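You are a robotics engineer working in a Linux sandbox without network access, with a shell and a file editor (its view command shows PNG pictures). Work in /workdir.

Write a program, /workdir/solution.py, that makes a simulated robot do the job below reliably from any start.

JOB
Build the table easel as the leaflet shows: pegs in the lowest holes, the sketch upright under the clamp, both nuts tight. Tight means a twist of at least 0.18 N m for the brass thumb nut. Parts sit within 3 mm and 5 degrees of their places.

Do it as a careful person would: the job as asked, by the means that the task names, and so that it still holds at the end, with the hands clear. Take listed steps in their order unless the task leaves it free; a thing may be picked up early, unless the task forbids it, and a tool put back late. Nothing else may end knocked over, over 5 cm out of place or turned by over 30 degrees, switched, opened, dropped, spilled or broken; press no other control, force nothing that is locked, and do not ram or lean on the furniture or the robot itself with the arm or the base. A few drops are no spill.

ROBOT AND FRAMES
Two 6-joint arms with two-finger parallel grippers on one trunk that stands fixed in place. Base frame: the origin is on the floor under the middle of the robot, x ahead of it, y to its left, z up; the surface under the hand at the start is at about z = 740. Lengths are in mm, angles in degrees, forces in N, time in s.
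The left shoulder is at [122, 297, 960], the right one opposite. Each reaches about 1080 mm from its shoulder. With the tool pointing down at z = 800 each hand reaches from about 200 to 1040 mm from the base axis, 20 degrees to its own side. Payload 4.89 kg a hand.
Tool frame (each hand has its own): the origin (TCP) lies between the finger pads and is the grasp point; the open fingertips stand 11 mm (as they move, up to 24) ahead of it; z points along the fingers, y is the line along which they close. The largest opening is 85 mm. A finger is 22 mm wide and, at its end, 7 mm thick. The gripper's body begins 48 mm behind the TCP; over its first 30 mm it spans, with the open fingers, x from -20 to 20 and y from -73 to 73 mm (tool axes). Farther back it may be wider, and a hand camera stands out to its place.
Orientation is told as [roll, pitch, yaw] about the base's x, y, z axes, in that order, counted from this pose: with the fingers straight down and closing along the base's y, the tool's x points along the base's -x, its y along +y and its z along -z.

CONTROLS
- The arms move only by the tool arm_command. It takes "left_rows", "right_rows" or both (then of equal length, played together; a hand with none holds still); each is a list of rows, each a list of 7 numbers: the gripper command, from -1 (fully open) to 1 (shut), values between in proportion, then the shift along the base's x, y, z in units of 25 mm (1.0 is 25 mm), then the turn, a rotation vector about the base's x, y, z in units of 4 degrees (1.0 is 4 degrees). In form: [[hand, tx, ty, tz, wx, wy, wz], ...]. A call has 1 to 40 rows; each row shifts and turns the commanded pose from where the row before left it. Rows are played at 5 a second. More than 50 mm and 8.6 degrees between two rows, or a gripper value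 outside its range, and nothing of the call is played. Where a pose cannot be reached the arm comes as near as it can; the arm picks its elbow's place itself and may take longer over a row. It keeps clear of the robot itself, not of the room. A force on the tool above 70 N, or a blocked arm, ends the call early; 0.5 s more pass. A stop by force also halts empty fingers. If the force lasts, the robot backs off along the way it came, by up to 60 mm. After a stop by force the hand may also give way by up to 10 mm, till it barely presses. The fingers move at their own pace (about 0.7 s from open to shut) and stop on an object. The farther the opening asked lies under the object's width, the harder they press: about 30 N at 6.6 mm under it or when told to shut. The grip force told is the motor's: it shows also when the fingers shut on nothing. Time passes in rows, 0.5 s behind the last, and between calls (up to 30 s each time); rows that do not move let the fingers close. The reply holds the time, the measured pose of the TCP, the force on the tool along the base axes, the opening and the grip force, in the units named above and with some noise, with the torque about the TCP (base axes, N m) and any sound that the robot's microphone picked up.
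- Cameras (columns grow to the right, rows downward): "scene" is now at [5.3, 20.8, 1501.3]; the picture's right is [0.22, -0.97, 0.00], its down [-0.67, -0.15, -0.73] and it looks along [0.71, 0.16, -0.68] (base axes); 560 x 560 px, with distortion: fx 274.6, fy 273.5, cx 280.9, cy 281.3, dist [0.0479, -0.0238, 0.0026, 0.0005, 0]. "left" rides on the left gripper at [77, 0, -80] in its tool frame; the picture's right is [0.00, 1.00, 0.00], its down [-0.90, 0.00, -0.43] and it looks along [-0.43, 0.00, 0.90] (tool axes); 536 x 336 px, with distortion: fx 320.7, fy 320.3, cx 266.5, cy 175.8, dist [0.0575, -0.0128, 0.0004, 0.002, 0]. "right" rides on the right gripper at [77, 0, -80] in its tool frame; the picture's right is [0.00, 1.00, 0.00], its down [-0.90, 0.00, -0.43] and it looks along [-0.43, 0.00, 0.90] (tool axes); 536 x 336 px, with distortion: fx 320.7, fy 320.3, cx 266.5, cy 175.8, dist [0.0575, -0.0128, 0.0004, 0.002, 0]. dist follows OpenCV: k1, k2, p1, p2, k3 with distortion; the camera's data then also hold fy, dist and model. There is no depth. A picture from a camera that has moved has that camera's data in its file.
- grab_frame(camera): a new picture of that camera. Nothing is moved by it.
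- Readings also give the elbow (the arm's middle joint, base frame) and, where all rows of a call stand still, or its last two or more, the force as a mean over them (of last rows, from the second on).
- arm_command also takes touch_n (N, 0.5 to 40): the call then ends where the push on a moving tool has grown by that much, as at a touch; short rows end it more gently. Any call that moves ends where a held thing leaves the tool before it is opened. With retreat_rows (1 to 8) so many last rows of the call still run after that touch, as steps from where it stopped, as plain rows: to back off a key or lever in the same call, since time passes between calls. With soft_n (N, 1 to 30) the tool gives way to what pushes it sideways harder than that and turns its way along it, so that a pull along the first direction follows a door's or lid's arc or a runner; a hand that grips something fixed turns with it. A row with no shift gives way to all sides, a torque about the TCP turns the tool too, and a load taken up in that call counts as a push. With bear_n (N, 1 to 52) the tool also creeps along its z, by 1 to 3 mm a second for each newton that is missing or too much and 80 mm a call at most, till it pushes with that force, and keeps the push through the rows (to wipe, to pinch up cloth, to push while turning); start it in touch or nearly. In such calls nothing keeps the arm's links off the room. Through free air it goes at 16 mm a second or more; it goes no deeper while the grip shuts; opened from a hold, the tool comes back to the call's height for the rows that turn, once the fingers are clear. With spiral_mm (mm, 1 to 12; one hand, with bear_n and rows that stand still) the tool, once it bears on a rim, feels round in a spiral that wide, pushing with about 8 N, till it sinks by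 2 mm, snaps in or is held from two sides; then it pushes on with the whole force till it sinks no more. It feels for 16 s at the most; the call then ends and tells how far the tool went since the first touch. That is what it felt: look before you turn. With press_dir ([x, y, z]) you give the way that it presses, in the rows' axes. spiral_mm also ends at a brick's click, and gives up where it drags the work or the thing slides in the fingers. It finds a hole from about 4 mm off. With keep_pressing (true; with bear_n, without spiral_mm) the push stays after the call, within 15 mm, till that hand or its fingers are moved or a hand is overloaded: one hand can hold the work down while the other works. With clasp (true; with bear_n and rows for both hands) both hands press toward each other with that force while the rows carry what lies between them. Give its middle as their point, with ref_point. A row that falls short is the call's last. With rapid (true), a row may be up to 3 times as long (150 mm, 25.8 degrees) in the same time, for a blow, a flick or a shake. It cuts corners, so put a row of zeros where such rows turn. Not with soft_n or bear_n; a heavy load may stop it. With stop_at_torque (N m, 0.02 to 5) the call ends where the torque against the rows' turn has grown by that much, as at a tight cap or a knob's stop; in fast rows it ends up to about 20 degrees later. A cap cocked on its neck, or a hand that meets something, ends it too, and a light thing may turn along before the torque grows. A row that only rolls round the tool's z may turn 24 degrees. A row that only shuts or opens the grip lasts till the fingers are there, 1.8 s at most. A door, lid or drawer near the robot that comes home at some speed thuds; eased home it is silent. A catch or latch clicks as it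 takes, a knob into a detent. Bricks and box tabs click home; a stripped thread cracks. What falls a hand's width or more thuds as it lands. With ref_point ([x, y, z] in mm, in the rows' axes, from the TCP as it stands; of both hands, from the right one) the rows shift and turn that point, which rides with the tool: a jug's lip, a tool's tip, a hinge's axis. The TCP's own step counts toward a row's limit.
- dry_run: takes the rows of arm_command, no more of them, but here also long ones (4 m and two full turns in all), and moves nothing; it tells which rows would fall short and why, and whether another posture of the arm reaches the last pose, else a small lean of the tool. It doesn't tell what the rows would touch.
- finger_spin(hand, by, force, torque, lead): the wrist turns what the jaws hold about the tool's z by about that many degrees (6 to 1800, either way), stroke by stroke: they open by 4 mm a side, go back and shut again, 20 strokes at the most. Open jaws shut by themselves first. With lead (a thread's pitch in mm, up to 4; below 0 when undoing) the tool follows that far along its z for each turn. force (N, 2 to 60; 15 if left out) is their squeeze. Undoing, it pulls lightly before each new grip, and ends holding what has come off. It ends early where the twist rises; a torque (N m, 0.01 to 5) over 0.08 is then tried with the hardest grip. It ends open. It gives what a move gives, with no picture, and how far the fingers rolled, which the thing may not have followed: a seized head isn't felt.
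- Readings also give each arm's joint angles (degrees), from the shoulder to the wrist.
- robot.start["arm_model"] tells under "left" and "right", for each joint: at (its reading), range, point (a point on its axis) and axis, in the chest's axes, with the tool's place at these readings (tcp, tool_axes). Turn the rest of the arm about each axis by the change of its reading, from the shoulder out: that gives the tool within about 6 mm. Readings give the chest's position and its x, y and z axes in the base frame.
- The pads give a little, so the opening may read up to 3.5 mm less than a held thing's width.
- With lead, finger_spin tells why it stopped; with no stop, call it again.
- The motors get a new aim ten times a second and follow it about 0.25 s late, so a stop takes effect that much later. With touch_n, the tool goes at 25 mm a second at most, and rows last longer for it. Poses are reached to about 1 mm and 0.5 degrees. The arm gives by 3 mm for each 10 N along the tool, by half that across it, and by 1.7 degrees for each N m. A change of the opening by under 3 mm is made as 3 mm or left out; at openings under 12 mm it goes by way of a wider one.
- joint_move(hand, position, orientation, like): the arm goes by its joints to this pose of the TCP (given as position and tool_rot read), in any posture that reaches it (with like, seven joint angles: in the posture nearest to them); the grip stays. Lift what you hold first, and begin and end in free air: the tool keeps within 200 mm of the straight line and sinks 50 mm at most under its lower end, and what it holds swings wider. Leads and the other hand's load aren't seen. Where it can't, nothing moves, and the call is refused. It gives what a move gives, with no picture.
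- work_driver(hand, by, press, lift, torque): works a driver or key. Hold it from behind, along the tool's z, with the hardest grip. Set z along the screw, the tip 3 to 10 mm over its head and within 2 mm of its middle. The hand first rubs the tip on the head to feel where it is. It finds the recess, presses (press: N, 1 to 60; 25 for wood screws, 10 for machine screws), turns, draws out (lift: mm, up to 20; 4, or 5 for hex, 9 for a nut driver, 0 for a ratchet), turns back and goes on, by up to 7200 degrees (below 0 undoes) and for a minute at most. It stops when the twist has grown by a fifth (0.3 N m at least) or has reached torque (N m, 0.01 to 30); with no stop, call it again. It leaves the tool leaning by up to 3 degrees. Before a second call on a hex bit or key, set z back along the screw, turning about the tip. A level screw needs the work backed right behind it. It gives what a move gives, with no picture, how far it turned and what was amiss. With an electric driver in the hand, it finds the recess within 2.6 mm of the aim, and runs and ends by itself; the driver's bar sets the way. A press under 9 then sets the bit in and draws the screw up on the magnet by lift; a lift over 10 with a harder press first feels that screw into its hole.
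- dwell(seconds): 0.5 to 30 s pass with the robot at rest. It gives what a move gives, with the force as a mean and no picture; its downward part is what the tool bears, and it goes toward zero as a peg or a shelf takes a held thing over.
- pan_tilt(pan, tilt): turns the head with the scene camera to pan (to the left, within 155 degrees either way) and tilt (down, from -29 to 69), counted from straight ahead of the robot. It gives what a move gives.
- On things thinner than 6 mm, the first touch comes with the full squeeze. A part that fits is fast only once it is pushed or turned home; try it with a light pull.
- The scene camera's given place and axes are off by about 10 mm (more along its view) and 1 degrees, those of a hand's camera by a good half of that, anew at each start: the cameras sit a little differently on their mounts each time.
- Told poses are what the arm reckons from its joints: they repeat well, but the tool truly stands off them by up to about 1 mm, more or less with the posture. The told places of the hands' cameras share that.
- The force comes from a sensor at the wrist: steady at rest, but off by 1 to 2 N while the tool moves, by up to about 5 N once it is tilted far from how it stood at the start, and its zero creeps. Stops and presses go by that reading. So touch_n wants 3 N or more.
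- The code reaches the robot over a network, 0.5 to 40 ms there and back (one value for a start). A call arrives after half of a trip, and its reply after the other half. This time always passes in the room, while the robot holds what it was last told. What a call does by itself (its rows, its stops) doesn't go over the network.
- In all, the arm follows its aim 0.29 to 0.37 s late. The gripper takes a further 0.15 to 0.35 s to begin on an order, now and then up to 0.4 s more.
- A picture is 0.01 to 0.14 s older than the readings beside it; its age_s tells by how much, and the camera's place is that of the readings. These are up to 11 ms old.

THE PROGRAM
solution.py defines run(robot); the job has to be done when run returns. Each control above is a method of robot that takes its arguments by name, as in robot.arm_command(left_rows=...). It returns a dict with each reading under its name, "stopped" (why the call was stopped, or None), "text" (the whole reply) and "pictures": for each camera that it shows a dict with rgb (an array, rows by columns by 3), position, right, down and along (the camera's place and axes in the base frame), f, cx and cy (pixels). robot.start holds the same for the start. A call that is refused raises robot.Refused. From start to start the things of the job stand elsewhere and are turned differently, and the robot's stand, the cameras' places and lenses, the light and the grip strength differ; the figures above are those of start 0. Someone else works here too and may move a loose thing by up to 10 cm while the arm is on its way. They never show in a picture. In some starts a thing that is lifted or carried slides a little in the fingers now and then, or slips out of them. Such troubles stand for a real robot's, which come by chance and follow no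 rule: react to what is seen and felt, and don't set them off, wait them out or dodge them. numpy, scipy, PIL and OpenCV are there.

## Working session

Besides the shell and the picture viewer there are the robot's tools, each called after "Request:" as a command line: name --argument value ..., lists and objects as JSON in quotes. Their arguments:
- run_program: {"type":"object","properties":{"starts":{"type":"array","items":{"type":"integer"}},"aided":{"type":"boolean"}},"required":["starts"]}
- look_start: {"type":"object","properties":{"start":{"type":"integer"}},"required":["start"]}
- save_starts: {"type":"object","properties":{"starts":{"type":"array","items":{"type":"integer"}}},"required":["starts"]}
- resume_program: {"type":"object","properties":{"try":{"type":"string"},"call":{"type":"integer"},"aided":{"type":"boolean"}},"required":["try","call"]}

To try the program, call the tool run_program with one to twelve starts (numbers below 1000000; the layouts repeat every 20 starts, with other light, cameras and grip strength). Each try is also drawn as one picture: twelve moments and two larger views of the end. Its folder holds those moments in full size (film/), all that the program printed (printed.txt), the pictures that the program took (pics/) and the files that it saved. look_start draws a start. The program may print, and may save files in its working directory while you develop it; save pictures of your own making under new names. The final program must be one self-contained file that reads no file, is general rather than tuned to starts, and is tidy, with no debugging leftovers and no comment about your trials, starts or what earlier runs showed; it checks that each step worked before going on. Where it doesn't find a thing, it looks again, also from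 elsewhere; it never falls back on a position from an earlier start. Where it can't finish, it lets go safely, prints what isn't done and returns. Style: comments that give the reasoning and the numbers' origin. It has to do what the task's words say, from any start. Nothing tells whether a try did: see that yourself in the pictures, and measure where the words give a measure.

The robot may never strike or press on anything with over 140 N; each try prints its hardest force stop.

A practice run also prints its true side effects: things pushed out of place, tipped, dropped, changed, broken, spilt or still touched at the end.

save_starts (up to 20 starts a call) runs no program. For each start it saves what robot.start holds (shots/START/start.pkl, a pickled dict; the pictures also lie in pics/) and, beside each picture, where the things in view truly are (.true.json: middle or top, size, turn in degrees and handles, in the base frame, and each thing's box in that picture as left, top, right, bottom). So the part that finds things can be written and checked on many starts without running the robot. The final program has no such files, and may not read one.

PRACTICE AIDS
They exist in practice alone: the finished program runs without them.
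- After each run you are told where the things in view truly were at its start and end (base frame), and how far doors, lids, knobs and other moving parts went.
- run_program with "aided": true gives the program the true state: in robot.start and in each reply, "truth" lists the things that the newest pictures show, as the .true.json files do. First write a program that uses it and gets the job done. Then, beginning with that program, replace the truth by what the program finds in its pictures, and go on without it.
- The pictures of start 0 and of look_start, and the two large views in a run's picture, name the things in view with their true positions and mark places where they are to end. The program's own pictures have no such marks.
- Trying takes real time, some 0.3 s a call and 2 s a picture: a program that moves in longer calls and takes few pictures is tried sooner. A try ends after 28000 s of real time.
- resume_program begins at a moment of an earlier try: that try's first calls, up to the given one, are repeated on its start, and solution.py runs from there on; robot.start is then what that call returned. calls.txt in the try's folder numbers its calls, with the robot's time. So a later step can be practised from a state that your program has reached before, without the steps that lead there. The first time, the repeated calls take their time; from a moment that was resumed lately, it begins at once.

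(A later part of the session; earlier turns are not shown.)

View /workdir/runs/026_start40/film.png

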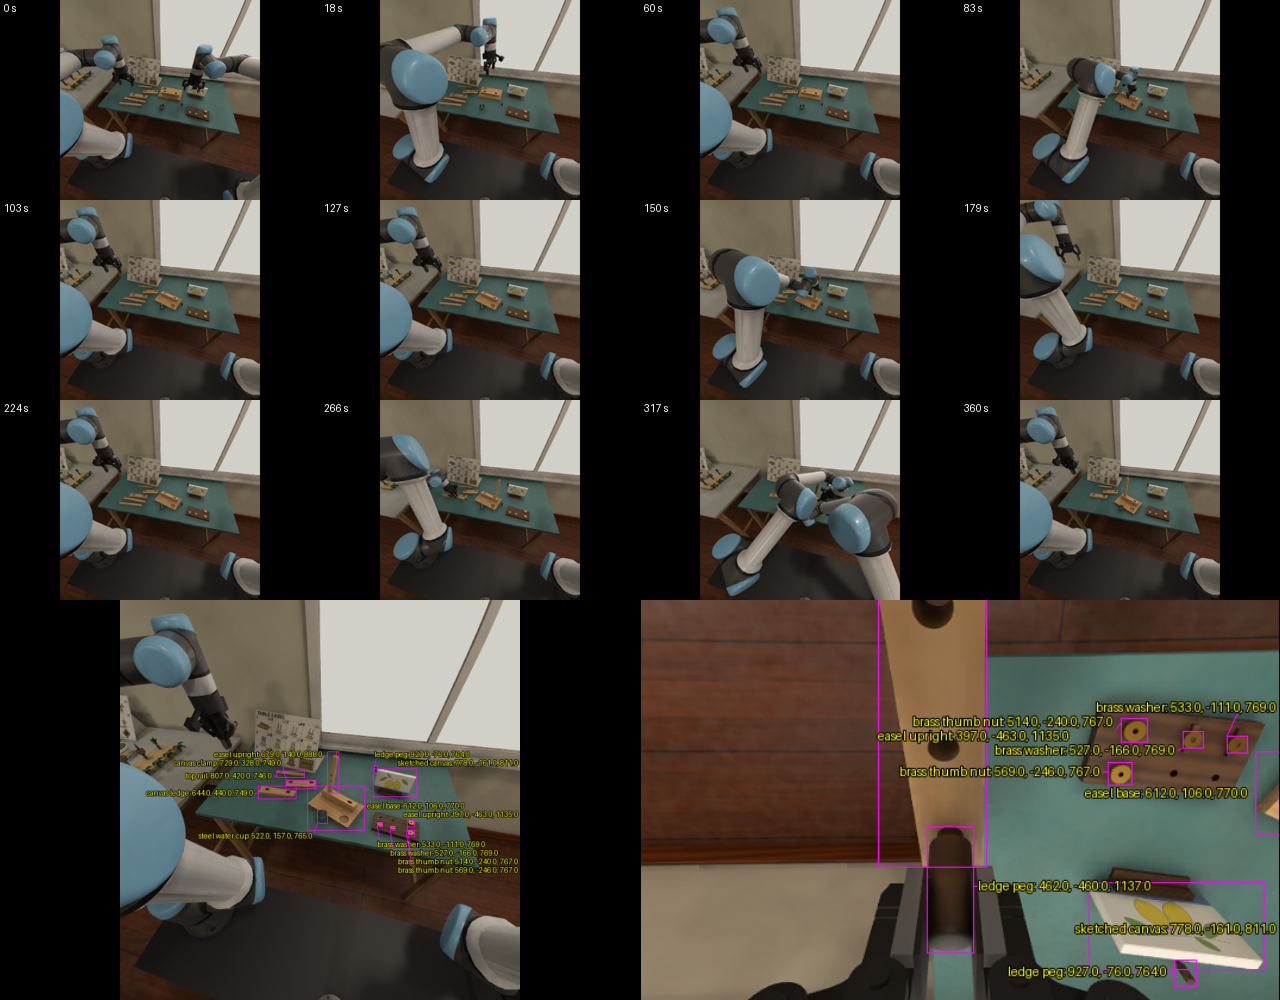

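```bash
cd /workdir/runs && cat > /workdir/dev/lg.sh <<'E'
#!/bin/bash
# lg.sh DIR [before] [after]: log lines round each trouble
grep -v "  spot\|  found\|  seat \|  arrived" /workdir/runs/$1/log.txt | sed -e 's/; the commanded pose[^"]*"*//; s/the force on the tool changed by as much as was asked/TOUCH/g; s/  */ /g' | grep -B${2:-12} -A${3:-1} "TROUBLE" | cut -c1-170
E
chmod +x /workdir/dev/lg.sh; for s in 43 46 47; do echo "=== $s"; /workdir/dev/lg.sh 026_start$s 16 1; done
```

```text
=== 43
 35.5 first sight 0.96 [(array([-3.06, 0.37, -6.04, 0.36, -0.32, -0.87]), np.float64(741.2208960608094)), (array([ 1.76, 2.77, 3.27, -0.56, 0.03, 0.25]), np.float64(739.2
 35.5 == checkpoint 0
 35.5 take base left merit 0.0 cost 0.0 opening 60
 64.5 sight base [ 0.43 -1. 0.74 0. 0. 0.16] 0.99
 67.5 down [ 0.11 0.68 -1.07 -0.1 -0.18 0.11] [0. 0.1 0.4] None 
 69.4 shut [-0.17 -0.05 -1.04 0.1 -0.07 0.19] 38.10 33.10 [-2.37 0.07 1.81]
 72.8 # left ['stopped in row 5 (left hand): the held thing left the tool
 72.8 TROUBLE the left arm stopped on its way: stopped in row 5 (left hand): the held thing left the tool
=== 46
 163.2 take upright left merit -1.1 cost 0.0 opening 44
 174.6 sight upright [ 0.2 2.88 -0.73 0. 0. 0.33] 0.88
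 177.6 down [ 0.12 -0.64 -0.16 0.05 -0.2 -0.04] [0.1 2.1 2.6] None 
 179.5 shut [ 0.12 -0.64 -0.16 0.05 -0.2 -0.04] 22.10 41.10 [0.15 2.15 2.65]
 186.1 in hand [-0.95 -0.59 0.48 0.31 0.26 -0.24] 0.87
 186.1 easel [ 1.31 -0.06 0.78 0. -0. 0.49] 0.98
 186.1 mate [-0.02 0.16 0.17 -0.17 0.06 -0.04] 0.98 top [-0. 0. 0.]
 187.4 in hand [-0.6 -0.08 0.62 -0.05 0.97 0.03] 0.79
 187.4 mate [ 0.16 -0.04 -0.17 0.08 0.01 0.04] 0.97 top [-0. 0. 0.]
 191.9 [-0.02 0.61 36.67 -0.05 -0.11 -0.02] [0. 0. 0.] [0. 0. 0.] 22.10
 192.8 [-0.22 0.26 34.7 -0.05 -0.11 -0.02] [-0.3 0.26 0.87] [ 0.04 -0.01 0.03] 22.10
 193.7 [-0.38 1.04 32.74 0.25 -0.03 -0.08] [0. 1.85 2.41] [ 0.1 0.02 -0. ] 22.10
 194.5 [-0.26 1.36 29.43 0.15 -0.03 -0.08] [-0.39 1.16 0.2 ] [ 0.08 -0. 0. ] 22.10
 196.2 [-0.3 0.36 14.67 -0.05 -0.06 -0.28] [0.68 0.62 5.78] [ 0.05 0. -0.16] 22.10
 197.7 [-0.14 -0.82 4.72 -0.65 0.07 -0.05] [ 1.13 -2.03 13.77] [ 0.02 -0.07 -0.11] 22.10
 197.7 stuck 0 0 4.72
 197.7 TROUBLE the upright sticks 5 mm short of its place
 204.8 in hand [-0.29 0.01 0.01 -0.02 1.72 0.02] 0.87
--
 326.5 [-0.21 0.3 34.85 0.31 0.05 0. ] [-0.2 -0.49 0.09] [ 0.06 -0.03 -0. ] 22.10
 327.6 [-0.42 1.21 33.06 0.41 -0.05 -0.03] [0.1 1.52 3.39] [ 0.15 -0.05 -0.01] 22.10
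 328.5 [-0.11 1.02 29.74 0.31 -0.05 -0.03] [0. 0.53 0.72] [ 0.3 -0.03 -0.01] 22.10
 330.1 [-0.08 0.14 11.81 0.11 -0.06 -0.13] [-0.2 0.29 0.46] [0. 0. 0.] 22.10
 331.4 [ 0.05 0.21 1.95 0.11 -0.06 -0.13] [0.6 0.65 0.8 ] [ 0.03 0.01 -0.07] 22.10
 332.3 [ 0.05 -0.21 -0.32 -0.09 -0.06 -0.13] [ 0.58 -1.47 3.72] [-0.02 -0.01 -0.1 ] 22.10
 333.2 [ 0.05 -0.21 -0.32 -0.09 -0.06 -0.13] [ 1.18 -1.15 7.83] [ 0.03 -0. -0.13] 22.10
 334.1 [-0.13 -0.41 -0.28 -0.29 0.01 -0.2 ] [ 1.57 -0.19 13.24] [ 0.07 -0.05 -0.12] 22.10
 338.3 easel [-0.25 0.11 0.64 -0. -0. -0.12] 0.95
 338.3 result [ 0.04 0.62 -0.17 0.16 0.08 -0.01] 0.95
 338.3 == checkpoint 5
 338.3 take peg left merit -2.0 cost 0.0 opening 35
 341.4 sight peg [-1.91 -2.32 -0.23 -0. -0. 0. ] 0.81
 344.4 down [-0.23 0.39 0.26 -0.2 -0. 0. ] [-0.7 1. -1.1] None 
 346.2 shut [-0.23 0.39 0.26 -0.2 -0. 0. ] 13.90 40.80 [-0.69 0.94 -1.04]
 352.9 # left ['heard: thud', 'stopped in row 20 (left hand): the held thing left the tool
 352.9 TROUBLE the left arm stopped on its way: stopped in row 20 (left hand): the held thing left the tool
 384.6 == checkpoint 105
--
 431.7 mate [-0.02 0.27 -0.23 0.01 -0.06 -0. ] 0.94 top [-0.27 0.25 -0.23]
 434.1 in hand [ 0.15 0.02 -0.14 -0. 0.01 0. ] 0.65
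 434.1 mate [ 0.11 0.51 0.24 -0.04 0. 0. ] 0.96 top [-0.15 0.91 0.01]
 436.4 [ 0.12 0.01 17.91 -0.07 0.07 -0.12] [0. 0. 0.] [0. 0. 0.] 13.60
 437.2 [-0.45 -0.37 15.94 -0.07 0.16 -0.08] [-0.9 -0.4 1.09] [-0.05 -0.11 -0.03] 13.60
 438.1 [-0.35 -0.89 14.19 -0.17 0.16 -0.08] [-0.61 -1.92 4.33] [-0.06 -0.02 0. ] 13.60
 439.0 [-0.35 -1.03 12.38 -0.17 0.16 -0.08] [-0.21 -1.86 4.12] [-0.04 -0.03 0.01] 13.60
 439.9 [-0.06 -1.11 10.87 -0.17 0.07 -0.07] [-0.31 -1.36 6.77] [-0.05 -0.03 -0.01] 13.60
 441.2 [-0.02 -1.26 1.17 0.03 0.16 -0.03] [-0.42 -0.27 8.19] [ 0.03 -0.02 -0.01] 13.60
 442.1 [ 0.07 -1.12 0.35 0.13 0.06 -0.01] [-0.33 -1.02 12.82] [0.1 0.02 0.02] 13.60
 443.0 [ 0.17 -1.22 0.01 0.33 0.05 0.05] [-1.14 -0.44 19.12] [0.17 0.02 0.03] 13.60
 443.9 [ 0.17 -1.42 -1.58 0.33 0.05 0.05] [-1.24 -2.22 22.61] [ 0.19 -0.02 0.05] 13.60
 444.7 [ 2.86 -2.95 -7.91 -0.17 -0.59 -0.22] [ 4.48 -2.46 10.05] [ 0.02 -0.32 -0.06] 13.60
 454.4 easel [-2.11 4.82 0.28 0. -0. 2.81] 0.91
 454.4 result [ 0.16 -0.1 0.19 0.13 0.94 0. ] 0.82
 454.4 == checkpoint 6
 454.4 TROUBLE no hand can bring a peg to its place
 493.1 == checkpoint 106
 493.1 TROUBLE no hand can bring a peg to its place
=== 47
 154.5 take upright left merit -2.5 cost 1.0 opening 44
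 158.8 sight upright [-0.24 0.72 -0.59 0. -0. -0.08] 0.89
 161.7 down [ 0.32 -0.32 -0.35 -0.15 0.2 0.3 ] [ 1. 0.1 -2.2] None 
 163.6 shut [ 0.33 -0.22 -0.34 -0.08 0.1 0.22] 22.00 37.70 [ 0.86 0.14 -2. ]
 170.1 in hand [-0.68 -0.01 1.19 0.08 1.49 -0.1 ] 0.71
 170.1 easel [-0.3 -0.08 -0.15 0. -0. 0.01] 0.89
 170.1 mate [-0.16 0.17 0. -0.26 -0.02 -0. ] 0.89 top [-0. -0. 0.]
 171.5 in hand [-1.04 0.01 0.99 -0. 0.71 -0.01] 0.74
 171.5 mate [ 0.04 -0.51 -0.43 -0.01 -0.07 0.05] 0.93 top [-0. -0. 0.]
 175.9 [ 0.56 0.08 37.07 -0.03 -0.27 -0.11] [0. 0. 0.] [0. 0. 0.] 22.00
 176.8 [ 0.46 -0.36 34.71 -0.03 -0.27 -0.11] [-0.01 0.38 0.34] [ 0.01 -0. 0.01] 22.00
 177.7 [ 0.8 0.32 32.96 -0.03 -0.13 -0.16] [-1.42 0.43 1.76] [0.06 0.09 0.01] 22.00
 178.5 [ 0.6 0.28 29.2 0.17 -0.12 -0.07] [-1.43 1.65 0.13] [0.22 0.08 0.05] 22.00
 180.5 # left ["stopped in row 5 (left hand): TOUCH] [-1.4 0.1 1.1] 22.00
 180.5 stopped stopped in row 5 (left hand): TOUCH
 180.5 stuck 0 0 20.78
 180.5 TROUBLE the upright sticks 21 mm short of its place
 187.2 in hand [ 1.26 0.09 -2.15 -0.04 -0.54 0.05] 0.85
```

```bash
cd /workdir/runs && for s in 42 48; do echo "=== $s"; /workdir/dev/lg.sh 026_start$s 9 1; done; grep -h "measure" 026_start*/log.txt
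```

```text
=== 42
 330.8 [-0.09 -0.96 0.97 0.11 0.42 0.36] [0.79 0.8 7.99] [0.01 0. 0.01] 13.70
 331.7 [-0.08 -0.85 0.1 0.01 0.22 0.38] [ 0.56 1.1 14.34] [-0.08 -0.05 -0. ] 13.70
 332.6 [-0.34 -1.23 -0.77 -0.09 0.22 0.4 ] [ 1.28 1.8 18.18] [-0.08 -0.01 -0.01] 13.70
 333.5 [-0.58 -1.23 -5.45 -0.08 0.42 0.34] [-0.16 -1.31 13.67] [ 0.01 -0.02 0.01] 13.70
 342.9 easel [ 0.08 -1.14 -0.44 0. 0. -0.08] 0.84
 342.9 result [ 0.01 -0.41 0.39 -0.18 -0.04 -0. ] 0.83
 342.9 == checkpoint 7
 342.9 take ledge left merit 0.0 cost 0.0 opening 72
 352.3 sight ledge [ 0.12 1.11 -0.04 -0. 0. 1.72] 0.11
 352.3 TROUBLE the ledge is not where it was
 386.7 == checkpoint 107
=== 48
 338.9 [ 0.15 0.03 20.38 0.18 -0.33 0.36] [0. 0. 0.] [0. 0. 0.] 14.10
 339.9 [ 0.85 0.27 16.78 0.18 -0.33 0.36] [-1.5 -0.13 3.08] [ 0. -0.13 -0.07] 14.10
 340.8 [ 0.94 0.24 16.82 0.38 -0.43 0.38] [-0.72 0.79 9.01] [ 0.05 -0.09 -0.05] 14.10
 340.8 stuck -0.95 1.65 16.82
 346.1 [ 0.75 0.33 20.57 0.18 -0.33 0.36] [0. 0. 0.] [0. 0. 0.] 14.10
 347.0 [ 0.07 0.66 16.94 0.18 -0.23 0.34] [-0.5 -0.32 2.09] [0.02 0.07 0.03] 14.10
 347.9 [ 0.19 0.73 16.97 0.38 -0.15 0.44] [-2.41 0.35 8.88] [0.11 0.05 0.01] 14.10
 348.8 [ 0.36 0.62 16.89 0.38 -0.34 0.42] [-1.62 -0.64 14.37] [0.21 0.08 0.03] 14.10
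 348.8 stuck 0.95 -1.65 16.89
 349.7 TROUBLE the peg sticks 17 mm short of its place
 365.8 in hand [-0.36 0.03 0.32 -0.01 -0.02 0.01] 0.57
--
 693.5 [ 0.13 -0.62 4.04 -0.21 0.39 0.1 ] [0.24 0.4 0.35] [-0.08 0.02 -0.01] 20.70
 694.4 [-0.15 -0.29 2.64 -0.11 0.19 0.12] [-0. 0.61 3.76] [-0.07 -0.07 0.01] 20.70
 698.6 easel [-0.32 0.12 -0.32 -0. 0. 0.04] 0.74
 698.6 result [ 1.05 0.3 0.73 0.05 0. -0. ] 0.79
 698.6 == checkpoint 12
 698.6 take washer right merit -8.0 cost 8.0 opening 43
 703.6 sight washer [-0.33 -0.1 0.25 0. -0. -0. ] 0.90
 706.5 down [ 0.48 -0.23 0.6 -0.2 0. -0.1 ] [-0.4 0.8 0.6] None 
 708.7 shut [ 0.44 -0.14 -0.2 -0.2 0. -0.1 ] 0.00 23.90 [-0.63 0.45 2.39]
 708.7 TROUBLE the fingers did not close on the washer
 709.8 # right ['stopped in row 3 (right hand): the held thing left the tool
 743.1 == checkpoint 112
 743.1 take washer right merit -10.3 cost 4.0 opening 43
 756.5 sight washer [-1.16 -0.26 0.31 -0. -0. -0. ] 0.90
 759.5 down [-0.12 -0.32 -0.13 0.2 -0.3 -0.24] [-0.4 0.9 -0.2] None 
 761.4 shut [-0.24 0.01 -2.13 0.18 -0.4 -0.05] 8.10 33.70 [-1.22 0.86 3.15]
 761.4 TROUBLE the fingers did not close on the washer
 801.3 == checkpoint 212
 801.3 take washer right merit -8.0 cost 8.0 opening 43
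 815.7 sight washer [-0.12 -0.83 0.24 0. -0. -0. ] 0.88
 818.7 down [ 0.35 0.6 0.69 -0. 0.1 0.05] [-0.2 0.6 0.1] None 
 820.8 shut [ 0.44 0.64 -0.41 -0. 0.1 0.05] 0.00 23.90 [-0.52 0.31 1.83]
 820.8 TROUBLE the fingers did not close on the washer
 822.1 # right ['stopped in row 3 (right hand): the held thing left the tool
  98.9 measure left 5 0.96 [ 1.44 -2.58  9.46  0.45  0.6  -0.54] [650.47 109.96 740.63] -109.93
 117.4 measure right 5 0.94 [ 2.01 -0.24  4.09 -0.24  0.45  0.07] [649.4  111.81 741.91] -109.96
 138.8 measure left 5 0.99 [-3.85  0.59 15.39  0.1   0.38  0.21] [630.95 -40.62 740.16] -89.72
 157.1 measure right 5 0.99 [ 2.48  2.55  2.96  0.52 -0.59  0.21] [631.35 -39.48 739.57] -90.31
  72.8    # left ['stopped in row 5 (left hand): the held thing left the tool; the commanded pose is now the measured one'] [-0.3  0.2 -7.3] 38.10
  72.8 TROUBLE the left arm stopped on its way: stopped in row 5 (left hand): the held thing left the tool; the commanded pose is now the measured one
 145.1 measure left 5 0.98 [-4.29  5.23  6.66 -0.22 -0.19 -0.25] [631.02 -49.81 742.92] -89.58
 163.2 measure right 5 0.99 [ 3.83  5.67  6.57  0.48 -0.72  0.06] [630.63 -49.94 741.71] -90.06
 352.9    # left ['heard: thud', 'stopped in row 20 (left hand): the held thing left the tool; the commanded pose is now the measured one'] [-1.1  1.5 -2.3] 13.90
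 352.9 TROUBLE the left arm stopped on its way: stopped in row 20 (left hand): the held thing left the tool; the commanded pose is now the measured one
  93.8 measure left 5 0.98 [ 3.58  7.07  8.91 -0.22  0.09 -0.15] [599.67   0.29 742.05] -109.95
 112.3 measure right 5 0.97 [ 3.49 -2.94 -8.55  0.25 -0.43  0.34] [600.07   0.54 741.97] -109.86
 105.5 measure left 5 0.97 [-1.19 -0.76 -2.56  0.09 -0.42 -0.07] [629.3  -50.03 741.48] -90.08
 124.0 measure right 5 0.98 [-0.   -2.65  1.59 -0.18  0.32 -0.09] [629.58 -49.5  742.13] -90.02
 709.8    # right ['stopped in row 3 (right hand): the held thing left the tool; the commanded pose is now the measured one'] [-0.63  0.45  2.39] 0.00
 822.1    # right ['stopped in row 3 (right hand): the held thing left the tool; the commanded pose is now the measured one'] [-0.52  0.31  1.83] 0.00
```

```bash
cd /workdir/runs && for d in 026_start*; do echo $d $(stat -c %y $d/film.png | cut -c12-19) $(stat -c %y $d/log.txt | cut -c12-19) $(ls $d | wc -l); done; grep -v "  spot\|  found\|  seat \|  arrived" 026_start48/log.txt | sed -e 's/; the commanded pose[^"]*"*//; s/the force on the tool changed by as much as was asked/TOUCH/g; s/  */ /g' | awk '$1>283 && $1<318' | cut -c1-150; ls 026_start48 | grep "jpg" | tr '\n' ' '
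```

```text
026_start40 00:00:00 11:23:36 80
026_start42 00:00:00 11:48:03 164
026_start43 00:00:00 11:18:02 24
026_start46 00:00:00 11:26:22 111
026_start47 00:00:00 11:46:07 165
026_start48 00:00:00 11:33:45 163
 291.7 brace -60 -108 -12 30 150 180
 295.5 braced [-0.57 -0.85 -1.65] [-9.15 1.05 32.55]
 295.5 in hand [ 0.29 -0.04 -0.24 0.02 0. -0.01] 0.66
 295.5 easel [-0.13 2.21 -0.79 0. -0. -0.06] 0.89
 295.5 mate [-0.05 0.21 -0.35 0. 0.09 -0. ] 0.96 top [ 0.31 0.2 -0.35]
 297.9 in hand [ 0. -0.01 -0.02 0. -0. -0. ] 0.66
 297.9 mate [-0.03 0.25 0.14 -0.06 -0.07 -0. ] 0.96 top [ 0. 0.69 -0.21]
 302.5 [-0.16 0.45 17.5 0.08 -0.14 0.32] [0. 0. 0.] [0. 0. 0.] 14.10
 303.4 [-0.04 0.38 17.23 0.18 -0.04 0.36] [-0.31 0.04 5.08] [0.03 0.14 0.03] 14.10
 304.3 [ 0.16 0.35 17.15 0.28 -0.05 0.42] [-0.82 -0.01 12.32] [0.02 0.15 0.03] 14.10
 304.3 stuck 0 0 17.15
 309.6 [ 0.83 -0.27 20.34 0.08 -0.14 0.32] [0. 0. 0.] [0. 0. 0.] 14.10
 310.5 [ 1.23 -0.61 16.95 0.08 -0.14 0.32] [-0.3 0.04 1.82] [-0.02 -0.02 0.01] 14.10
 311.4 [ 1.3 -0.63 16.99 0.28 -0.33 0.36] [0.38 0.91 9.09] [ 0.05 -0.02 0.02] 14.10
 311.4 stuck 1.90 0.00 16.99
 316.8 [ 1.21 0.22 19.96 0.18 -0.33 0.36] [0. 0. 0.] [0. 0. 0.] 14.10
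 317.7 [ 0.43 -0.05 16.95 0.18 -0.23 0.34] [0.3 0.31 0.04] [-0.04 0.04 0.02] 14.10
s001_sight_base.jpg s002_sight_upright.jpg s003_line_upright.jpg s004_line_upright.jpg s005_done_upright.jpg s006_sight_upright.jpg s007_line_upright.jpg s008_line_upright.jpg s009_done_upright.jpg s010_sight_peg.jpg s011_line_peg.jpg s012_line_peg.jpg s013_done_peg.jpg s014_sight_peg.jpg s015_line_peg.jpg s016_line_peg.jpg s017_trouble.jpg s018_trouble.jpg s019_sight_peg.jpg s020_line_peg.jpg s021_line_peg.jpg s022_done_peg.jpg s023_sight_ledge.jpg s024_line_ledge.jpg s025_done_ledge.jpg s026_sight_canvas.jpg s027_line_canvas.jpg s028_done_canvas.jpg s029_sight_clamp.jpg s030_line_clamp.jpg s031_line_clamp.jpg s032_done_clamp.jpg s033_sight_rail.jpg s034_line_rail.jpg s035_line_rail.jpg s036_done_rail.jpg s037_sight_washer.jpg s038_line_washer.jpg s039_line_washer.jpg s040_line_washer.jpg s041_done_washer.jpg s042_sight_washer.jpg s043_trouble.jpg s044_sight_washer.jpg s045_trouble.jpg s046_sight_washer.jpg s047_trouble.jpg 
```

```bash
cd /workdir/runs/026_start48 && python3 -c "
import sys; sys.path.insert(0,'/workdir/dev')
from mont import mont
mont(['s015_line_peg.jpg','s016_line_peg.jpg','s017_trouble.jpg','s018_trouble.jpg'],'/workdir/m0.png',2,0.7)"; grep -v "  spot\|  found\|  seat \|  arrived" log.txt | sed -e 's/; the commanded pose[^"]*"*//; s/the force on the tool changed by as much as was asked/TOUCH/g; s/  */ /g' | awk '($1>360 && $1<460)||($1>265&&$1<292)' | cut -c1-150
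```

```text
 270.8 sight peg [ 0.28 -0.98 -0.36 0. -0. 0. ] 0.83
 273.8 down [-0.77 0.22 0.44 -0.2 -0.2 0. ] [-1.1 -0.2 0. ] None 
 275.7 shut [-0.77 0.22 0.44 -0.2 -0.2 0. ] 14.10 34.10 [-1.08 -0.27 -0.04]
 291.7 brace -60 -108 -12 30 150 180
 365.8 in hand [-0.36 0.03 0.32 -0.01 -0.02 0.01] 0.57
 370.0 # right ["stopped in row 17 (right hand): TOUCH] [-1.2 -0.1 0.1] 14.10
 370.0 set down [ 0.49 0.19 -0.14] [-1.1 0.2 0.7] stopped in row 17 (right hand): TOUCH
 409.8 == checkpoint 106
 409.8 take peg right merit -2.0 cost 0.0 opening 35
 428.4 sight peg [-0.01 -1.19 -0.36 0. -0. 0. ] 0.84
 431.4 down [ 0.04 -1.08 -0.32 0.16 -0.2 -0.09] [-1.1 -0.5 -0.1] None 
 433.4 shut [ 0. -1.08 -0.42 0.16 -0.2 -0.09] 14.10 34.10 [-0.94 -0.19 0.03]
 449.3 brace -60 -108 -12 30 150 180
 453.1 braced [ 1.28 1.35 -0.92] [-9.4 1.18 32.76]
 453.1 in hand [ 0.5 0.07 -0.25 -0.05 0.01 0.02] 0.67
 453.1 easel [ 0.03 1. -0.79 -0. -0. -0.09] 0.90
 453.1 mate [ 0.06 -0.14 -0.15 0.1 -0. -0. ] 0.95 top [ 0.05 0.18 -0.36]
 455.5 in hand [ 0.06 -0. -0.06 -0.01 -0.01 0. ] 0.63
 455.5 mate [-0.08 0.12 0.09 -0.02 0. -0. ] 0.98 top [-0.03 0.38 -0.28]
```

View /workdir/m0.png

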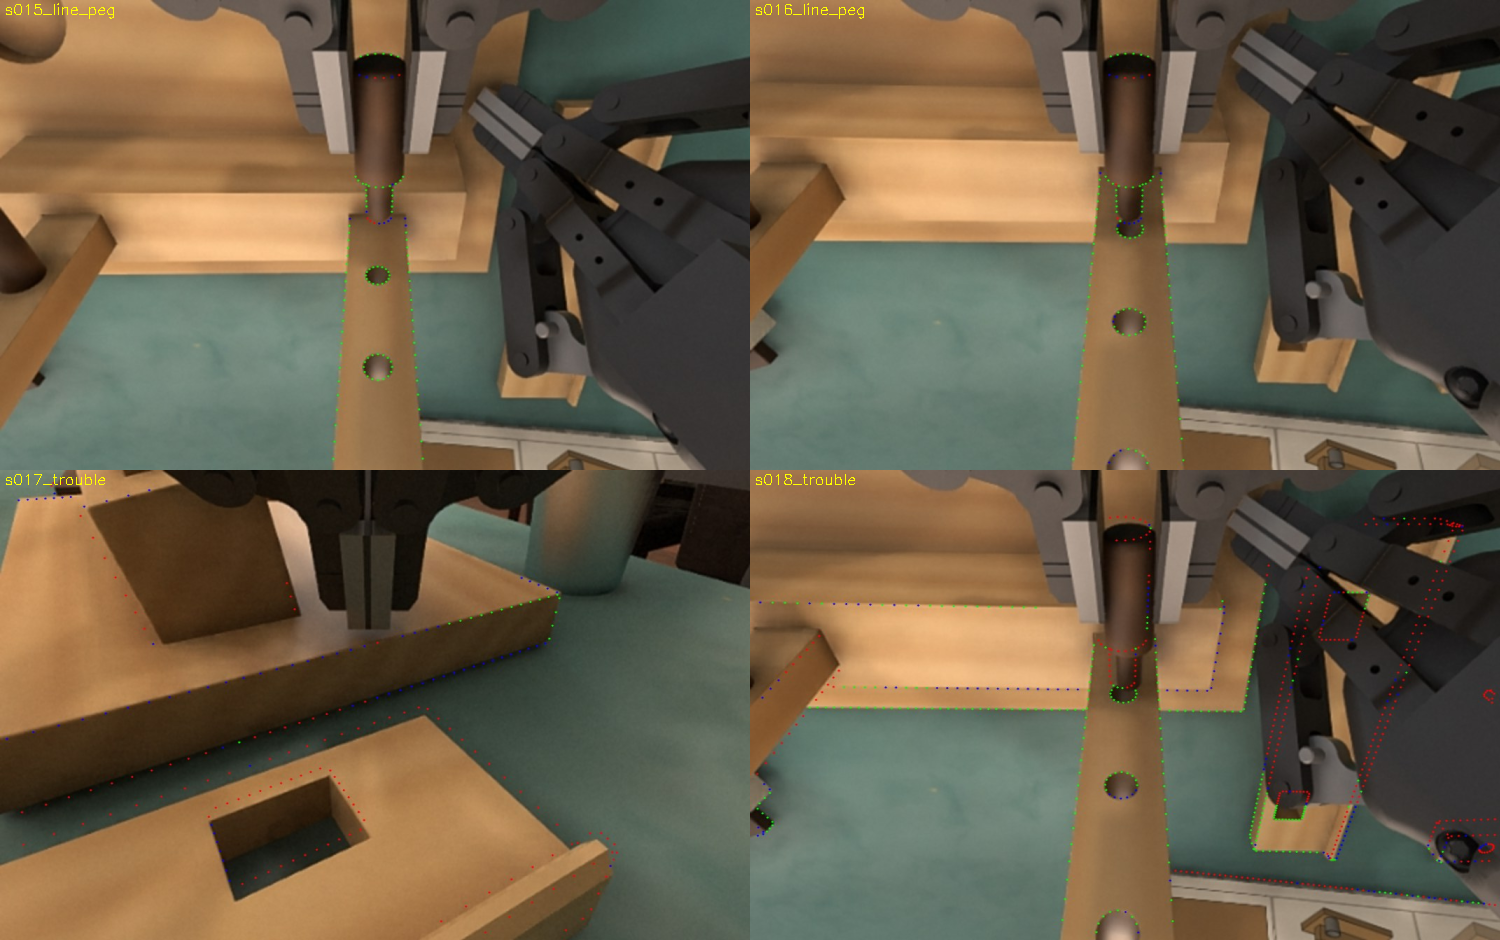

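```bash
cd /workdir/runs; cat > /workdir/dev/lp.py <<'E'
# lp.py RUNGLOB KIND [maxlines]: press logs of one kind of part
import sys,glob,re
for f in sorted(glob.glob(f'/workdir/runs/{sys.argv[1]}/log.txt')):
    on=False
    for l in open(f):
        l=re.sub(r' +',' ',l.strip()); l=re.sub(r'; the commanded pose.*?"\]','',l).replace('the force on the tool changed by as much as was asked','TOUCH')
        w=l.split()
        if len(w)<2: continue
        if w[1]=='take':
            on=w[2]==sys.argv[2]
            if on: print('--',f.split('/')[3],l)
        elif on and re.search(sys.argv[3] if len(sys.argv)>3 else '.',l) and w[1] not in('arrived','found','seat','spot'): print(l[:150])
E
python3 /workdir/dev/lp.py '026_start4[278]' peg '^\S+ (\[|stuck|brace)' | sed 's/\] \[[^]]*\] [0-9.]*$/]/' | awk '!(/start48/&&0)' | awk '{ if ($1+0>302 && $1+0<350 && f) next; if ($0 ~ /start48/) f=1; print }'
```

```text
-- 026_start42 78.5 take peg right merit 0.0 cost 0.0 opening 35
-- 026_start42 234.6 take peg right merit -3.2 cost 0.0 opening 35
259.4 brace 60 -45 -55 15 150 180
263.2 braced [0.75 0.37 1.19] [-8.83 2.58 35.15]
267.9 [-0.22 0.04 17.96 0.11 0.33 0.07] [0. 0. 0.]
268.8 [-0. -0.08 15.74 0.11 0.33 0.07] [0.19 0.33 0.65]
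269.7 [ 0.5 0.46 13.44 0.31 0.33 0.12] [-0.02 1.02 3.16]
270.6 [ 0.4 0.45 11.81 0.31 0.23 0.09] [0.27 1.21 4.66]
271.5 [0.41 0.53 9.56 0.31 0.23 0.09] [0.06 1.2 5.68]
272.6 [0.36 0.62 1.6 0.31 0.33 0.07] [-0.15 1.4 7.27]
273.5 [ 0.36 0.17 -0.63 0.41 0.23 0.09] [0.14 2.38 8.1 ]
274.4 [ 0.65 -0.01 -1.13 0.31 0.14 0.05] [-0.87 0.36 12.96]
275.3 [ 0.55 0.11 -1.44 0.41 0.13 0.1 ] [-1.09 0.74 18.08]
276.2 [ 0.95 -0.34 -5.57 0.21 0.04 0.07] [-0.48 -0.01 16.3 ]
-- 026_start42 286.2 take peg right merit -2.1 cost 0.0 opening 35
315.0 brace -60 -108 -12 30 150 180
318.8 braced [-0.36 0.29 1.07] [-9.34 -0.29 35.62]
325.7 [-0.35 -0.19 17.17 0.2 0.12 0.4 ] [0. 0. 0.]
326.6 [-0.32 -0.29 15.25 0.2 0.02 0.46] [0.78 0.1 1.99]
327.5 [-0.19 -0.79 13.83 0.2 -0.08 0.46] [2.17 0.11 5.59]
328.6 [-0.09 -0.57 10.89 0.11 0.22 0.36] [ 1.93 -0.29 4.83]
329.9 [ 0.03 -0.35 3.31 0.02 0.32 0.33] [ 1.08 -1.1 8.95]
330.8 [-0.09 -0.96 0.97 0.11 0.42 0.36] [0.79 0.8 7.99]
331.7 [-0.08 -0.85 0.1 0.01 0.22 0.38] [ 0.56 1.1 14.34]
332.6 [-0.34 -1.23 -0.77 -0.09 0.22 0.4 ] [ 1.28 1.8 18.18]
333.5 [-0.58 -1.23 -5.45 -0.08 0.42 0.34] [-0.16 -1.31 13.67]
-- 026_start47 273.9 take peg right merit 0.0 cost 0.0 opening 35
303.1 brace 60 -45 -55 15 150 180
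306.8 braced [-0.65 0.06 0.39] [-10.73 2.72 34.48]
313.5 [-0.59 -0.34 17.98 0.05 -0.03 -0.02] [0. 0. 0.]
314.4 [-0.89 -0.07 16.63 -0.05 0.15 -0.08] [-2.28 -0.34 3.13]
315.2 [-1.13 -0.69 14.91 -0.1 0.23 -0.08] [-1.97 -1.05 4.29]
316.1 [-1.33 -0.39 12.82 -0.17 -0.04 -0.04] [-0.81 -0.74 5.59]
317.0 [-1.56 -0.54 11.4 -0.09 0.01 -0.01] [-0.75 0.29 8.52]
317.8 [-1.36 -1. 9.43 -0.05 0.14 -0.02] [-2.55 0.27 10.44]
318.9 [-1.52 -0.43 1.32 -0.03 -0.08 -0.06] [-0.18 -0.86 11.27]
319.8 [-1.6 -0.42 0.58 0.02 -0.16 -0.06] [-1.56 -1.48 15.61]
320.6 [-1.5 -0.7 0.39 0.06 -0.25 0.05] [-2.3 0.61 21.45]
321.5 [-1.53 -3.53 -6.34 -0.82 -0.42 -0.23] [ 0.91 -7.14 8.25]
-- 026_start47 330.8 take peg right merit -0.7 cost 0.0 opening 35
361.3 brace -60 -108 -12 30 150 180
365.1 braced [ 1.05 -0.22 -0.79] [-9.62 1.08 34.53]
371.8 [-0.08 0.07 18.5 0.14 0.16 0.07] [0. 0. 0.]
372.6 [ 0.11 -0.63 17. 0.27 0.19 0.11] [-0.79 0.51 3.43]
373.5 [ 0.39 -0.85 16.75 0.17 0.02 0.09] [-1.48 -0.77 8.08]
374.3 [ 0.54 -1.09 16.66 0.26 -0.03 0.15] [-0.87 0.43 12.92]
374.3 stuck 0 0 16.66
379.4 [ 0.1 -0.27 19.22 0.14 0.16 0.07] [0. 0. 0.]
380.3 [-0.11 0.63 16.95 0.09 0.07 0.09] [-0.13 -0.35 0.2 ]
381.2 [-0.16 0.74 15.22 0.17 0.02 0.09] [ 0.51 -0.08 1.5 ]
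382.0 [ 0.1 -0. 13.11 0.27 0.19 0.11] [-0.44 1.03 3.53]
382.9 [ 0.27 0.33 11.31 0.22 0.11 0.07] [-0.35 -0.37 4.32]
383.8 [0.17 0.25 9.05 0.14 0.16 0.07] [-0.39 -0.37 5.8 ]
384.8 [0.02 0.22 1.17 0.22 0.11 0.07] [0.04 0.54 6.23]
385.7 [0.15 0.15 0.71 0.31 0.05 0.13] [-1.46 0.41 11.86]
386.5 [ 0.42 -0.12 0.2 0.31 0.05 0.13] [-2.49 -0.23 17.43]
387.4 [ 0.31 -0.12 -0.59 0.25 -0.04 0.21] [-2.08 0.69 21.04]
388.3 [ 0.26 -0.22 -2.7 0.29 -0.17 0.17] [-0.89 0.92 20.96]
389.1 [ 0.49 -0.5 -3.87 0.25 -0.25 0.19] [-1.07 1.19 23.29]
390.0 [ 0.14 -0.14 -8.55 0.16 -0.19 0.07] [-0.4 0.44 19.5 ]
-- 026_start48 200.1 take peg left merit -2.5 cost 0.0 opening 35
220.4 brace 60 108 -12 30 30 180
224.2 braced [ 0.65 -0.31 0.7 ] [-10.57 -0.68 35.21]
231.2 [-0.56 -0.31 18.58 -0.02 -0.05 -0.04] [0. 0. 0.]
232.1 [ 0.15 0. 16.91 -0.02 -0.05 -0.04] [-0.71 0.18 2.78]
233.0 [ 0.47 0.08 16.66 -0.22 0.04 -0.13] [-1.42 -0.82 8.59]
233.9 [ 0.87 -0.08 16.43 -0.22 0.04 -0.13] [-2.34 -0.06 14.23]
233.9 stuck 0 0 16.43
239.3 [ 0.24 -0.38 19.64 -0.02 -0.05 -0.04] [0. 0. 0.]
240.2 [-0.75 0.08 16.67 -0.02 -0.05 -0.04] [-0.5 -0.41 0.53]
241.1 [ 0.14 -0.18 14.92 -0.12 -0.15 -0.05] [-0.21 -0.74 2.81]
242.0 [-0.06 -0.3 12.98 -0.22 -0.15 -0.05] [ 0.09 -1.89 3.51]
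242.9 [ 0.46 -0.09 11.15 -0.02 -0.05 -0.04] [-1.21 -0.29 4.73]
243.8 [ 0.17 -0.2 9.09 -0.02 -0.05 -0.04] [-0.71 0.11 5.31]
244.9 [ 0.49 -0.52 1.21 -0.12 -0.05 -0.04] [-1.01 0.82 6.36]
245.8 [ 0.39 -0.49 0.51 -0.12 -0.05 -0.04] [-0.83 1.3 10.83]
247.1 [ 0.77 -0.13 0.15 -0.02 -0.13 0.11] [-1.54 -0.65 16.77]
248.0 [ 1.05 -0.09 -0.05 -0.02 -0.22 0.21] [-2.26 0.42 24. ]
248.9 [ 1.04 0.2 -1.13 0.08 -0.31 0.25] [-2.37 1.32 27.83]
249.8 [ 0.94 0.11 -3.29 0.08 -0.31 0.25] [-1.78 -0.58 28.69]
-- 026_start48 259.2 take peg right merit -2.0 cost 0.0 opening 35
291.7 brace -60 -108 -12 30 150 180
295.5 braced [-0.57 -0.85 -1.65] [-9.15 1.05 32.55]
-- 026_start48 409.8 take peg right merit -2.0 cost 0.0 opening 35
449.3 brace -60 -108 -12 30 150 180
453.1 braced [ 1.28 1.35 -0.92] [-9.4 1.18 32.76]
460.1 [-0.42 0.05 17.74 0.01 0.25 -0.01] [0. 0. 0.]
461.0 [-0.22 -0.41 16.91 0.01 0.25 -0.01] [-0.91 -0.47 3.96]
461.9 [-0.1 -0.32 16.89 0.01 0.34 0.02] [-2.22 -1.29 9.3 ]
461.9 stuck 0 0 16.89
467.2 [ 0.27 -0.28 19.39 0.01 0.16 -0.05] [0. 0. 0.]
468.1 [ 0.89 -0.36 17.37 0.01 0.25 -0.01] [-0.2 -0.24 0.35]
469.0 [ 0.59 0.17 14.82 0.01 0.25 -0.01] [-0.7 -0.02 2.04]
469.9 [ 0.61 0.29 13.91 0.11 0.34 0.02] [-1.42 0.98 6.22]
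470.8 [ 0.53 0.19 12.42 0.21 0.43 0.06] [-2.82 0.91 9.59]
471.8 [ 0.68 0.18 10.67 0.11 0.15 0.01] [-1.02 -0.3 10.74]
473.1 [0.44 0.09 1.75 0.21 0.34 0.02] [-2.33 2. 14.27]
474.0 [0.52 0.2 0.71 0.21 0.24 0.04] [-3.75 2.34 19.29]
474.9 [ 0.41 -0.07 0.35 0.21 0.15 0.06] [-2.45 1.6 24.43]
475.8 [ 0.37 -0.07 -0.16 0.21 -0.04 -0.01] [-0.76 -0.42 28.28]
```

```bash
cd /workdir/runs; python3 - <<'E'
import glob,re
for f in sorted(glob.glob('026_start4[02678]/log.txt')):
    out=[]
    for l in open(f):
        w=l.replace('[',' ').replace(']',' ').split()
        if len(w)<3: continue
        if w[1]=='take': out.append('\n  %s %s:'%(w[2][:6],w[3][0]))
        if w[1:3]==['in','hand']: out.append(' (%s %s|%s|%s)'%(w[3],w[5],w[7],w[9]))
        if w[1]=='stuck': out.append(' STUCK%s'%w[4])
        if w[1]=='result': out.append(' => z%s %s'%(w[4],w[8]))
    print(f,''.join(out))
E
```

```text
026_start40/log.txt 
  base l: (0.04 -0.3|-0.04|0.95)
  uprigh l: (-0.91 0.97|0.05|0.79) (-0.92 0.95|1.35|0.82) STUCK34.61 STUCK20.45 (-0.21 0.06|0.8|0.87)
  uprigh l: (-1.11 0.82|-0.09|0.89) (-0.87 0.86|1.26|0.85) => z-0.5 0.95
  uprigh l: (-0.22 0.8|-1.54|0.72) (-0.2 0.28|0.36|0.70) => z-0.57 0.92
  peg r: (0.1 -0.25|0.|0.52) (0.22 -0.25|0.01|0.57) STUCK4.88 (0.21 -0.29|0.|0.38) (0.08 -0.02|-0.|0.40)
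026_start42/log.txt 
  cup r: (-0.07 0.15|0.|0.85)
  peg r: (-0.28 0.44|-0.02|0.55)
  base r: (0.07 -0.12|-0.11|0.85)
  uprigh l: (-0.46 0.06|0.24|0.91) (-0.48 0.36|0.85|0.82) => z-0.52 0.92
  uprigh l: (-0.98 0.77|1.16|0.84) (-0.06 0.15|-0.13|0.87) => z-0.34 0.95
  peg r: (-0.99 0.24|-0.02|0.43) (-0.22 0.23|-0.01|0.57) => z-0.41 0.80
  peg r: (-1.25 1.29|-0.04|0.48) (-0.19 0.22|-0.01|0.55) => z0.39 0.83
  ledge l:
  ledge l: (-0. 0.46|-0.32|0.75) => z-1.71 0.92
  canvas r: (-0.33 0.79|-1.13|0.86) => z-1.66 0.94
  clamp l: (-0.36 0.55|0.21|0.96) (0.01 -0.13|-0.02|0.87) => z-1.66 0.96
  rail l: (0.02 0.08|0.15|0.88) (-0. 0.1|0.11|0.90) => z-1.74 0.90
  washer r: (-1.07 0.2|0.|0.84) (0.17 -0.19|-0.01|0.88) => z-1.05 0.89
  washer r: (-0.2 0.79|0.01|0.48) (-0.49 0.55|0.01|0.69) (-0.35 0.48|0.01|0.75) => z0.1 0.78
  nut r: (-0.68 0.89|0.04|0.89) (-0.01 0.02|0.03|0.92) (0.13 -0.15|0.04|0.90) => z0.86 0.91
  nut r: (-0.76 1.44|0.02|0.90) (-0.07 0.1|0.02|0.85) (0.2 -0.25|0.|0.84) => z-0.27 0.93
  cup r: (0.31 -0.31|-0.02|0.50) STUCK6.45 STUCK6.75 => z-0.62 0.93
026_start46/log.txt 
  cup r: (0.22 0.83|0.|0.68)
  peg r: (-0.42 1.13|-0.02|0.58)
  base l: (0.12 -0.71|0.02|0.86)
  uprigh l: (-0.95 0.48|0.26|0.87) (-0.6 0.62|0.97|0.79) STUCK4.72 (-0.29 0.01|1.72|0.87)
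  uprigh l: (-0.95 0.82|0.37|0.80) (-0.46 0.43|0.93|0.75) => z-0.37 0.95
  uprigh l: (-0.71 2.25|1.12|0.85) (-0.79 0.89|1.11|0.79) => z-0.17 0.95
  peg l:
  peg r: (-0.53 0.81|-0.01|0.56) (0.15 -0.14|0.01|0.65) => z0.19 0.82
026_start47/log.txt 
  base r: (0.12 -0.01|-0.09|0.97)
  uprigh l: (-0.62 0.36|0.06|0.91) (-0.44 0.45|0.8|0.83) => z-0.49 0.96
  uprigh l: (-0.68 1.19|1.49|0.71) (-1.04 0.99|0.71|0.74) STUCK20.78 (1.26 -2.15|-0.54|0.85)
  uprigh l: (-0.34 1.27|0.04|0.73) (-0.23 0.25|1.04|0.71) => z-0.31 0.93
  peg r: (0.18 0.35|-0.01|0.51) (-0.02 0.03|-0.01|0.65) => z0.02 0.73
  peg r: (0.04 0.29|-0.01|0.69) (-0.07 0.04|-0.|0.62) STUCK16.66 => z0.04 0.78
  ledge l: (0.22 0.41|-0.52|0.94) => z-1.78 0.88
  canvas r: (-0.03 0.98|-0.98|0.91) => z-1.78 0.93
  clamp l: (0.04 -0.12|0.2|0.83) (-0.01 -0.01|-0.01|0.83) => z-2.01 0.86
  rail l: (0.09 0.28|-0.36|0.89) (-0.02 -0.05|0.2|0.82) => z-1.97 0.88
  washer r: (0.08 1.09|0.02|0.69) (-0.14 0.2|0.|0.71) (-0.05 0.05|-0.01|0.70) => z0.93 0.74
  washer r: (-0.21 0.96|0.02|0.86) (-0. 0.01|0.|0.88) (-0.12 0.2|0.|0.82) => z-0.72 0.76
  nut r: (-0.22 0.8|0.04|0.94) (-0.08 0.11|0.03|0.90) (-0.04 0.04|0.02|0.94) => z-1.01 0.94
  nut r: (-0.34 0.76|-0.|0.90) (-0.05 0.06|-0.02|0.90) (0.05 -0.05|0.|0.89) => z-1.06 0.94
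  cup r: (0.46 -0.09|-0.02|0.63) STUCK6.01 => z-0.45 0.90
026_start48/log.txt 
  base r: (-0.03 0.01|-0.15|0.95)
  uprigh l: (-0.81 1.47|1.2|0.86) (-0.05 0.31|-0.4|0.85) => z-0.44 0.96
  uprigh l: (-0.48 0.75|0.02|0.93) (-0.39 0.48|0.7|0.84) => z-0.08 0.94
  peg l: (0.43 0.3|-0.|0.63) (-0.28 0.25|-0.01|0.60) STUCK16.43 => z0.11 0.82
  peg r: (0.29 -0.24|0.|0.66) (0. -0.02|-0.|0.66) STUCK17.15 STUCK16.99 STUCK16.90 STUCK17.08 STUCK16.90 STUCK16.82 STUCK16.89 (-0.36 0.32|-0.02|0.57)
  peg r: (0.5 -0.25|0.01|0.67) (0.06 -0.06|-0.01|0.63) STUCK16.89 => z-0.4 0.84
  ledge r: (-0.62 0.22|0.22|0.86) => z-2.2 0.71
  canvas r: (-0.01 0.48|-0.85|0.90) => z-2.32 0.95
  clamp l: (-0.08 0.09|-0.04|0.94) (0.02 -0.02|0.04|0.92) => z-0.12 0.92
  rail l: (-0.63 1.48|-0.49|0.92) (0.01 0.01|-0.01|0.89) => z-0.16 0.77
  washer r: (-0.14 0.79|0.01|0.82) (-0.07 0.09|-0.|0.80) (0.05 -0.04|-0.|0.76) => z0.73 0.79
  washer r:
  washer r:
  washer r:
```

```bash
cd /workdir/runs; awk '$2>330 && $2<336' 026_start40/calls.txt; python3 /workdir/dev/lp.py '026_start4[27]' cup '^\S+ (\[|stuck|mate)' | tail -42 | cut -c1-110; grep -h "take washer" 026*/log.txt
cat > /workdir/solution.py <<'E'
def run(robot):
    s=robot.start
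    print(s['text'][:900])
    r=robot.dry_run(right_rows=[[1,.15,-.06,-.03,0,0,0]]*4)
    print({k:v for k,v in r.items() if k!='pictures'})
    r=robot.dry_run(right_rows=[[1,.15,-.06,-.03,0,0,0]]*4,left_rows=[[1,0,0,0,0,0,0]]*4)
    print(r['text'])
E
```

```text
185 330.5 s arm_command
186 331.4 s arm_command
187 332.7 s arm_command
188 333.6 s arm_command
189 333.6 s grab_frame
190 333.7 s grab_frame
191 335.8 s arm_command
-- 026_start42 36.6 take cup right merit -0.8 cost 0.0 opening 69
-- 026_start42 1036.9 take cup right merit -1.1 cost 0.0 opening 69
1050.3 mate [ 0.03 -0.02 -0.1 -0.07 -0.06 0. ] 0.93 top [-0. -0. 0.]
1056.3 [ 0.24 -0.99 10.35 0.23 0.08 0.01] [0. 0. 0.] [0. 0. 0.] 46.10
1057.3 [ 0.57 -0.83 8.45 0.23 0.08 0.01] [-0.3 0.29 0.2 ] [-0.02 -0.07 -0.02] 46.10
1058.2 [ 0.3 -0.9 6.55 0.23 0.08 0.01] [-0.32 -0.74 0.3 ] [ 0.11 -0.05 -0.02] 46.10
1059.1 [ 0.36 -0.92 6.45 0.13 -0.12 -0.09] [-2.26 -0.31 7.1 ] [ 0.08 -0.05 -0.02] 46.10
1059.1 stuck 0 0 6.45
1063.2 [ 0.13 0.19 9.25 0.13 -0.12 0.01] [0. 0. 0.] [0. 0. 0.] 46.10
1064.2 [ 0.14 0.22 7.35 0.23 -0.02 0.01] [-1.13 -0.15 1.2 ] [ 0.11 -0.09 -0.03] 46.10
1065.1 [ 0.19 0.23 6.75 0.13 -0.02 0.01] [-0.19 -0.13 4.8 ] [ 0.01 -0.02 -0.01] 46.10
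1065.1 stuck 1.90 0.00 6.75
1070.4 [0.18 0.37 9.36 0.23 0.08 0.01] [0. 0. 0.] [0. 0. 0.] 46.10
1071.3 [-0.48 0.37 6.56 0.23 0.18 0.01] [ 0.44 0.56 -1.4 ] [-0.07 0.1 0.02] 46.10
1072.2 [-0.5 0.2 4.46 0.23 0.08 0.01] [ 1.85 1.59 -1.9 ] [-0.2 0.11 -0.01] 46.10
1073.1 [-0.67 -0.02 1.86 0.23 0.28 0.01] [-2.02 2.1 -0.6 ] [-0.14 -0.01 0.01] 46.10
1074.0 [-0.68 0.23 0.15 0.13 0.08 -0.09] [-1.37 -1.17 1.9 ] [-0.13 0.07 0.03] 46.10
1074.9 [-0.67 0.19 0.05 0.13 -0.12 -0.09] [-2.43 1.18 6.2 ] [-0.1 -0.02 0.02] 46.10
-- 026_start47 1030.7 take cup right merit -1.1 cost 0.0 opening 69
1044.6 mate [ 0.02 -0.02 -0.02 -0.02 -0.12 0.01] 0.97 top [-0. 0. -0.]
1050.5 [-0.12 0.3 11.51 0. 0.24 -0.35] [0. 0. 0.] [0. 0. 0.] 47.20
1051.4 [-0.29 0.54 8.81 0. 0.24 -0.35] [ 0.49 -0.11 -0. ] [ 0.04 0.06 -0.01] 47.20
1052.2 [-0.57 0.59 6.51 0. 0.34 -0.35] [-0.48 0.11 0.4 ] [-0.02 0.05 0. ] 47.20
1053.1 [-0.64 0.49 6.01 0.1 0.24 -0.35] [-1.52 -0.99 5.81] [ 0.05 0.01 -0. ] 47.20
1053.1 stuck 0 0 6.01
1058.2 [ 0.38 0.5 9.52 0. 0.24 -0.35] [0. 0. 0.] [0. 0. 0.] 47.20
1059.1 [ 0.17 0.55 7.12 0. 0.24 -0.35] [-0.23 -0.56 0. ] [ 0.06 -0.01 0.02] 47.20
1060.0 [ 0.52 0.37 4.32 0. 0.24 -0.35] [-0.15 0.24 0.5 ] [-0.03 -0.01 0.02] 47.20
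1060.8 [ 0.43 0.42 1.92 -0.1 0.24 -0.35] [ 0.03 -0.32 0.4 ] [-0.01 0.01 0.02] 47.20
1061.7 [ 0.45 0.11 -0.28 -0.1 0.24 -0.35] [-0.11 -0.49 0.7 ] [-0.03 -0.02 0.03] 47.20
1062.5 [ 0.23 0.05 -0.78 -0.1 0.24 -0.35] [-1.34 -0.21 6.11] [-0.09 -0.03 0. ] 47.20
 570.6 take washer right merit -7.7 cost 0.0 opening 43
 606.7 take washer right merit -4.6 cost 0.0 opening 43
 573.7 take washer right merit -6.4 cost 0.0 opening 43
 611.4 take washer right merit -4.6 cost 0.0 opening 43
 660.6 take washer right merit -6.9 cost 0.0 opening 43
 698.6 take washer right merit -8.0 cost 8.0 opening 43
 743.1 take washer right merit -10.3 cost 4.0 opening 43
 801.3 take washer right merit -8.0 cost 8.0 opening 43
```

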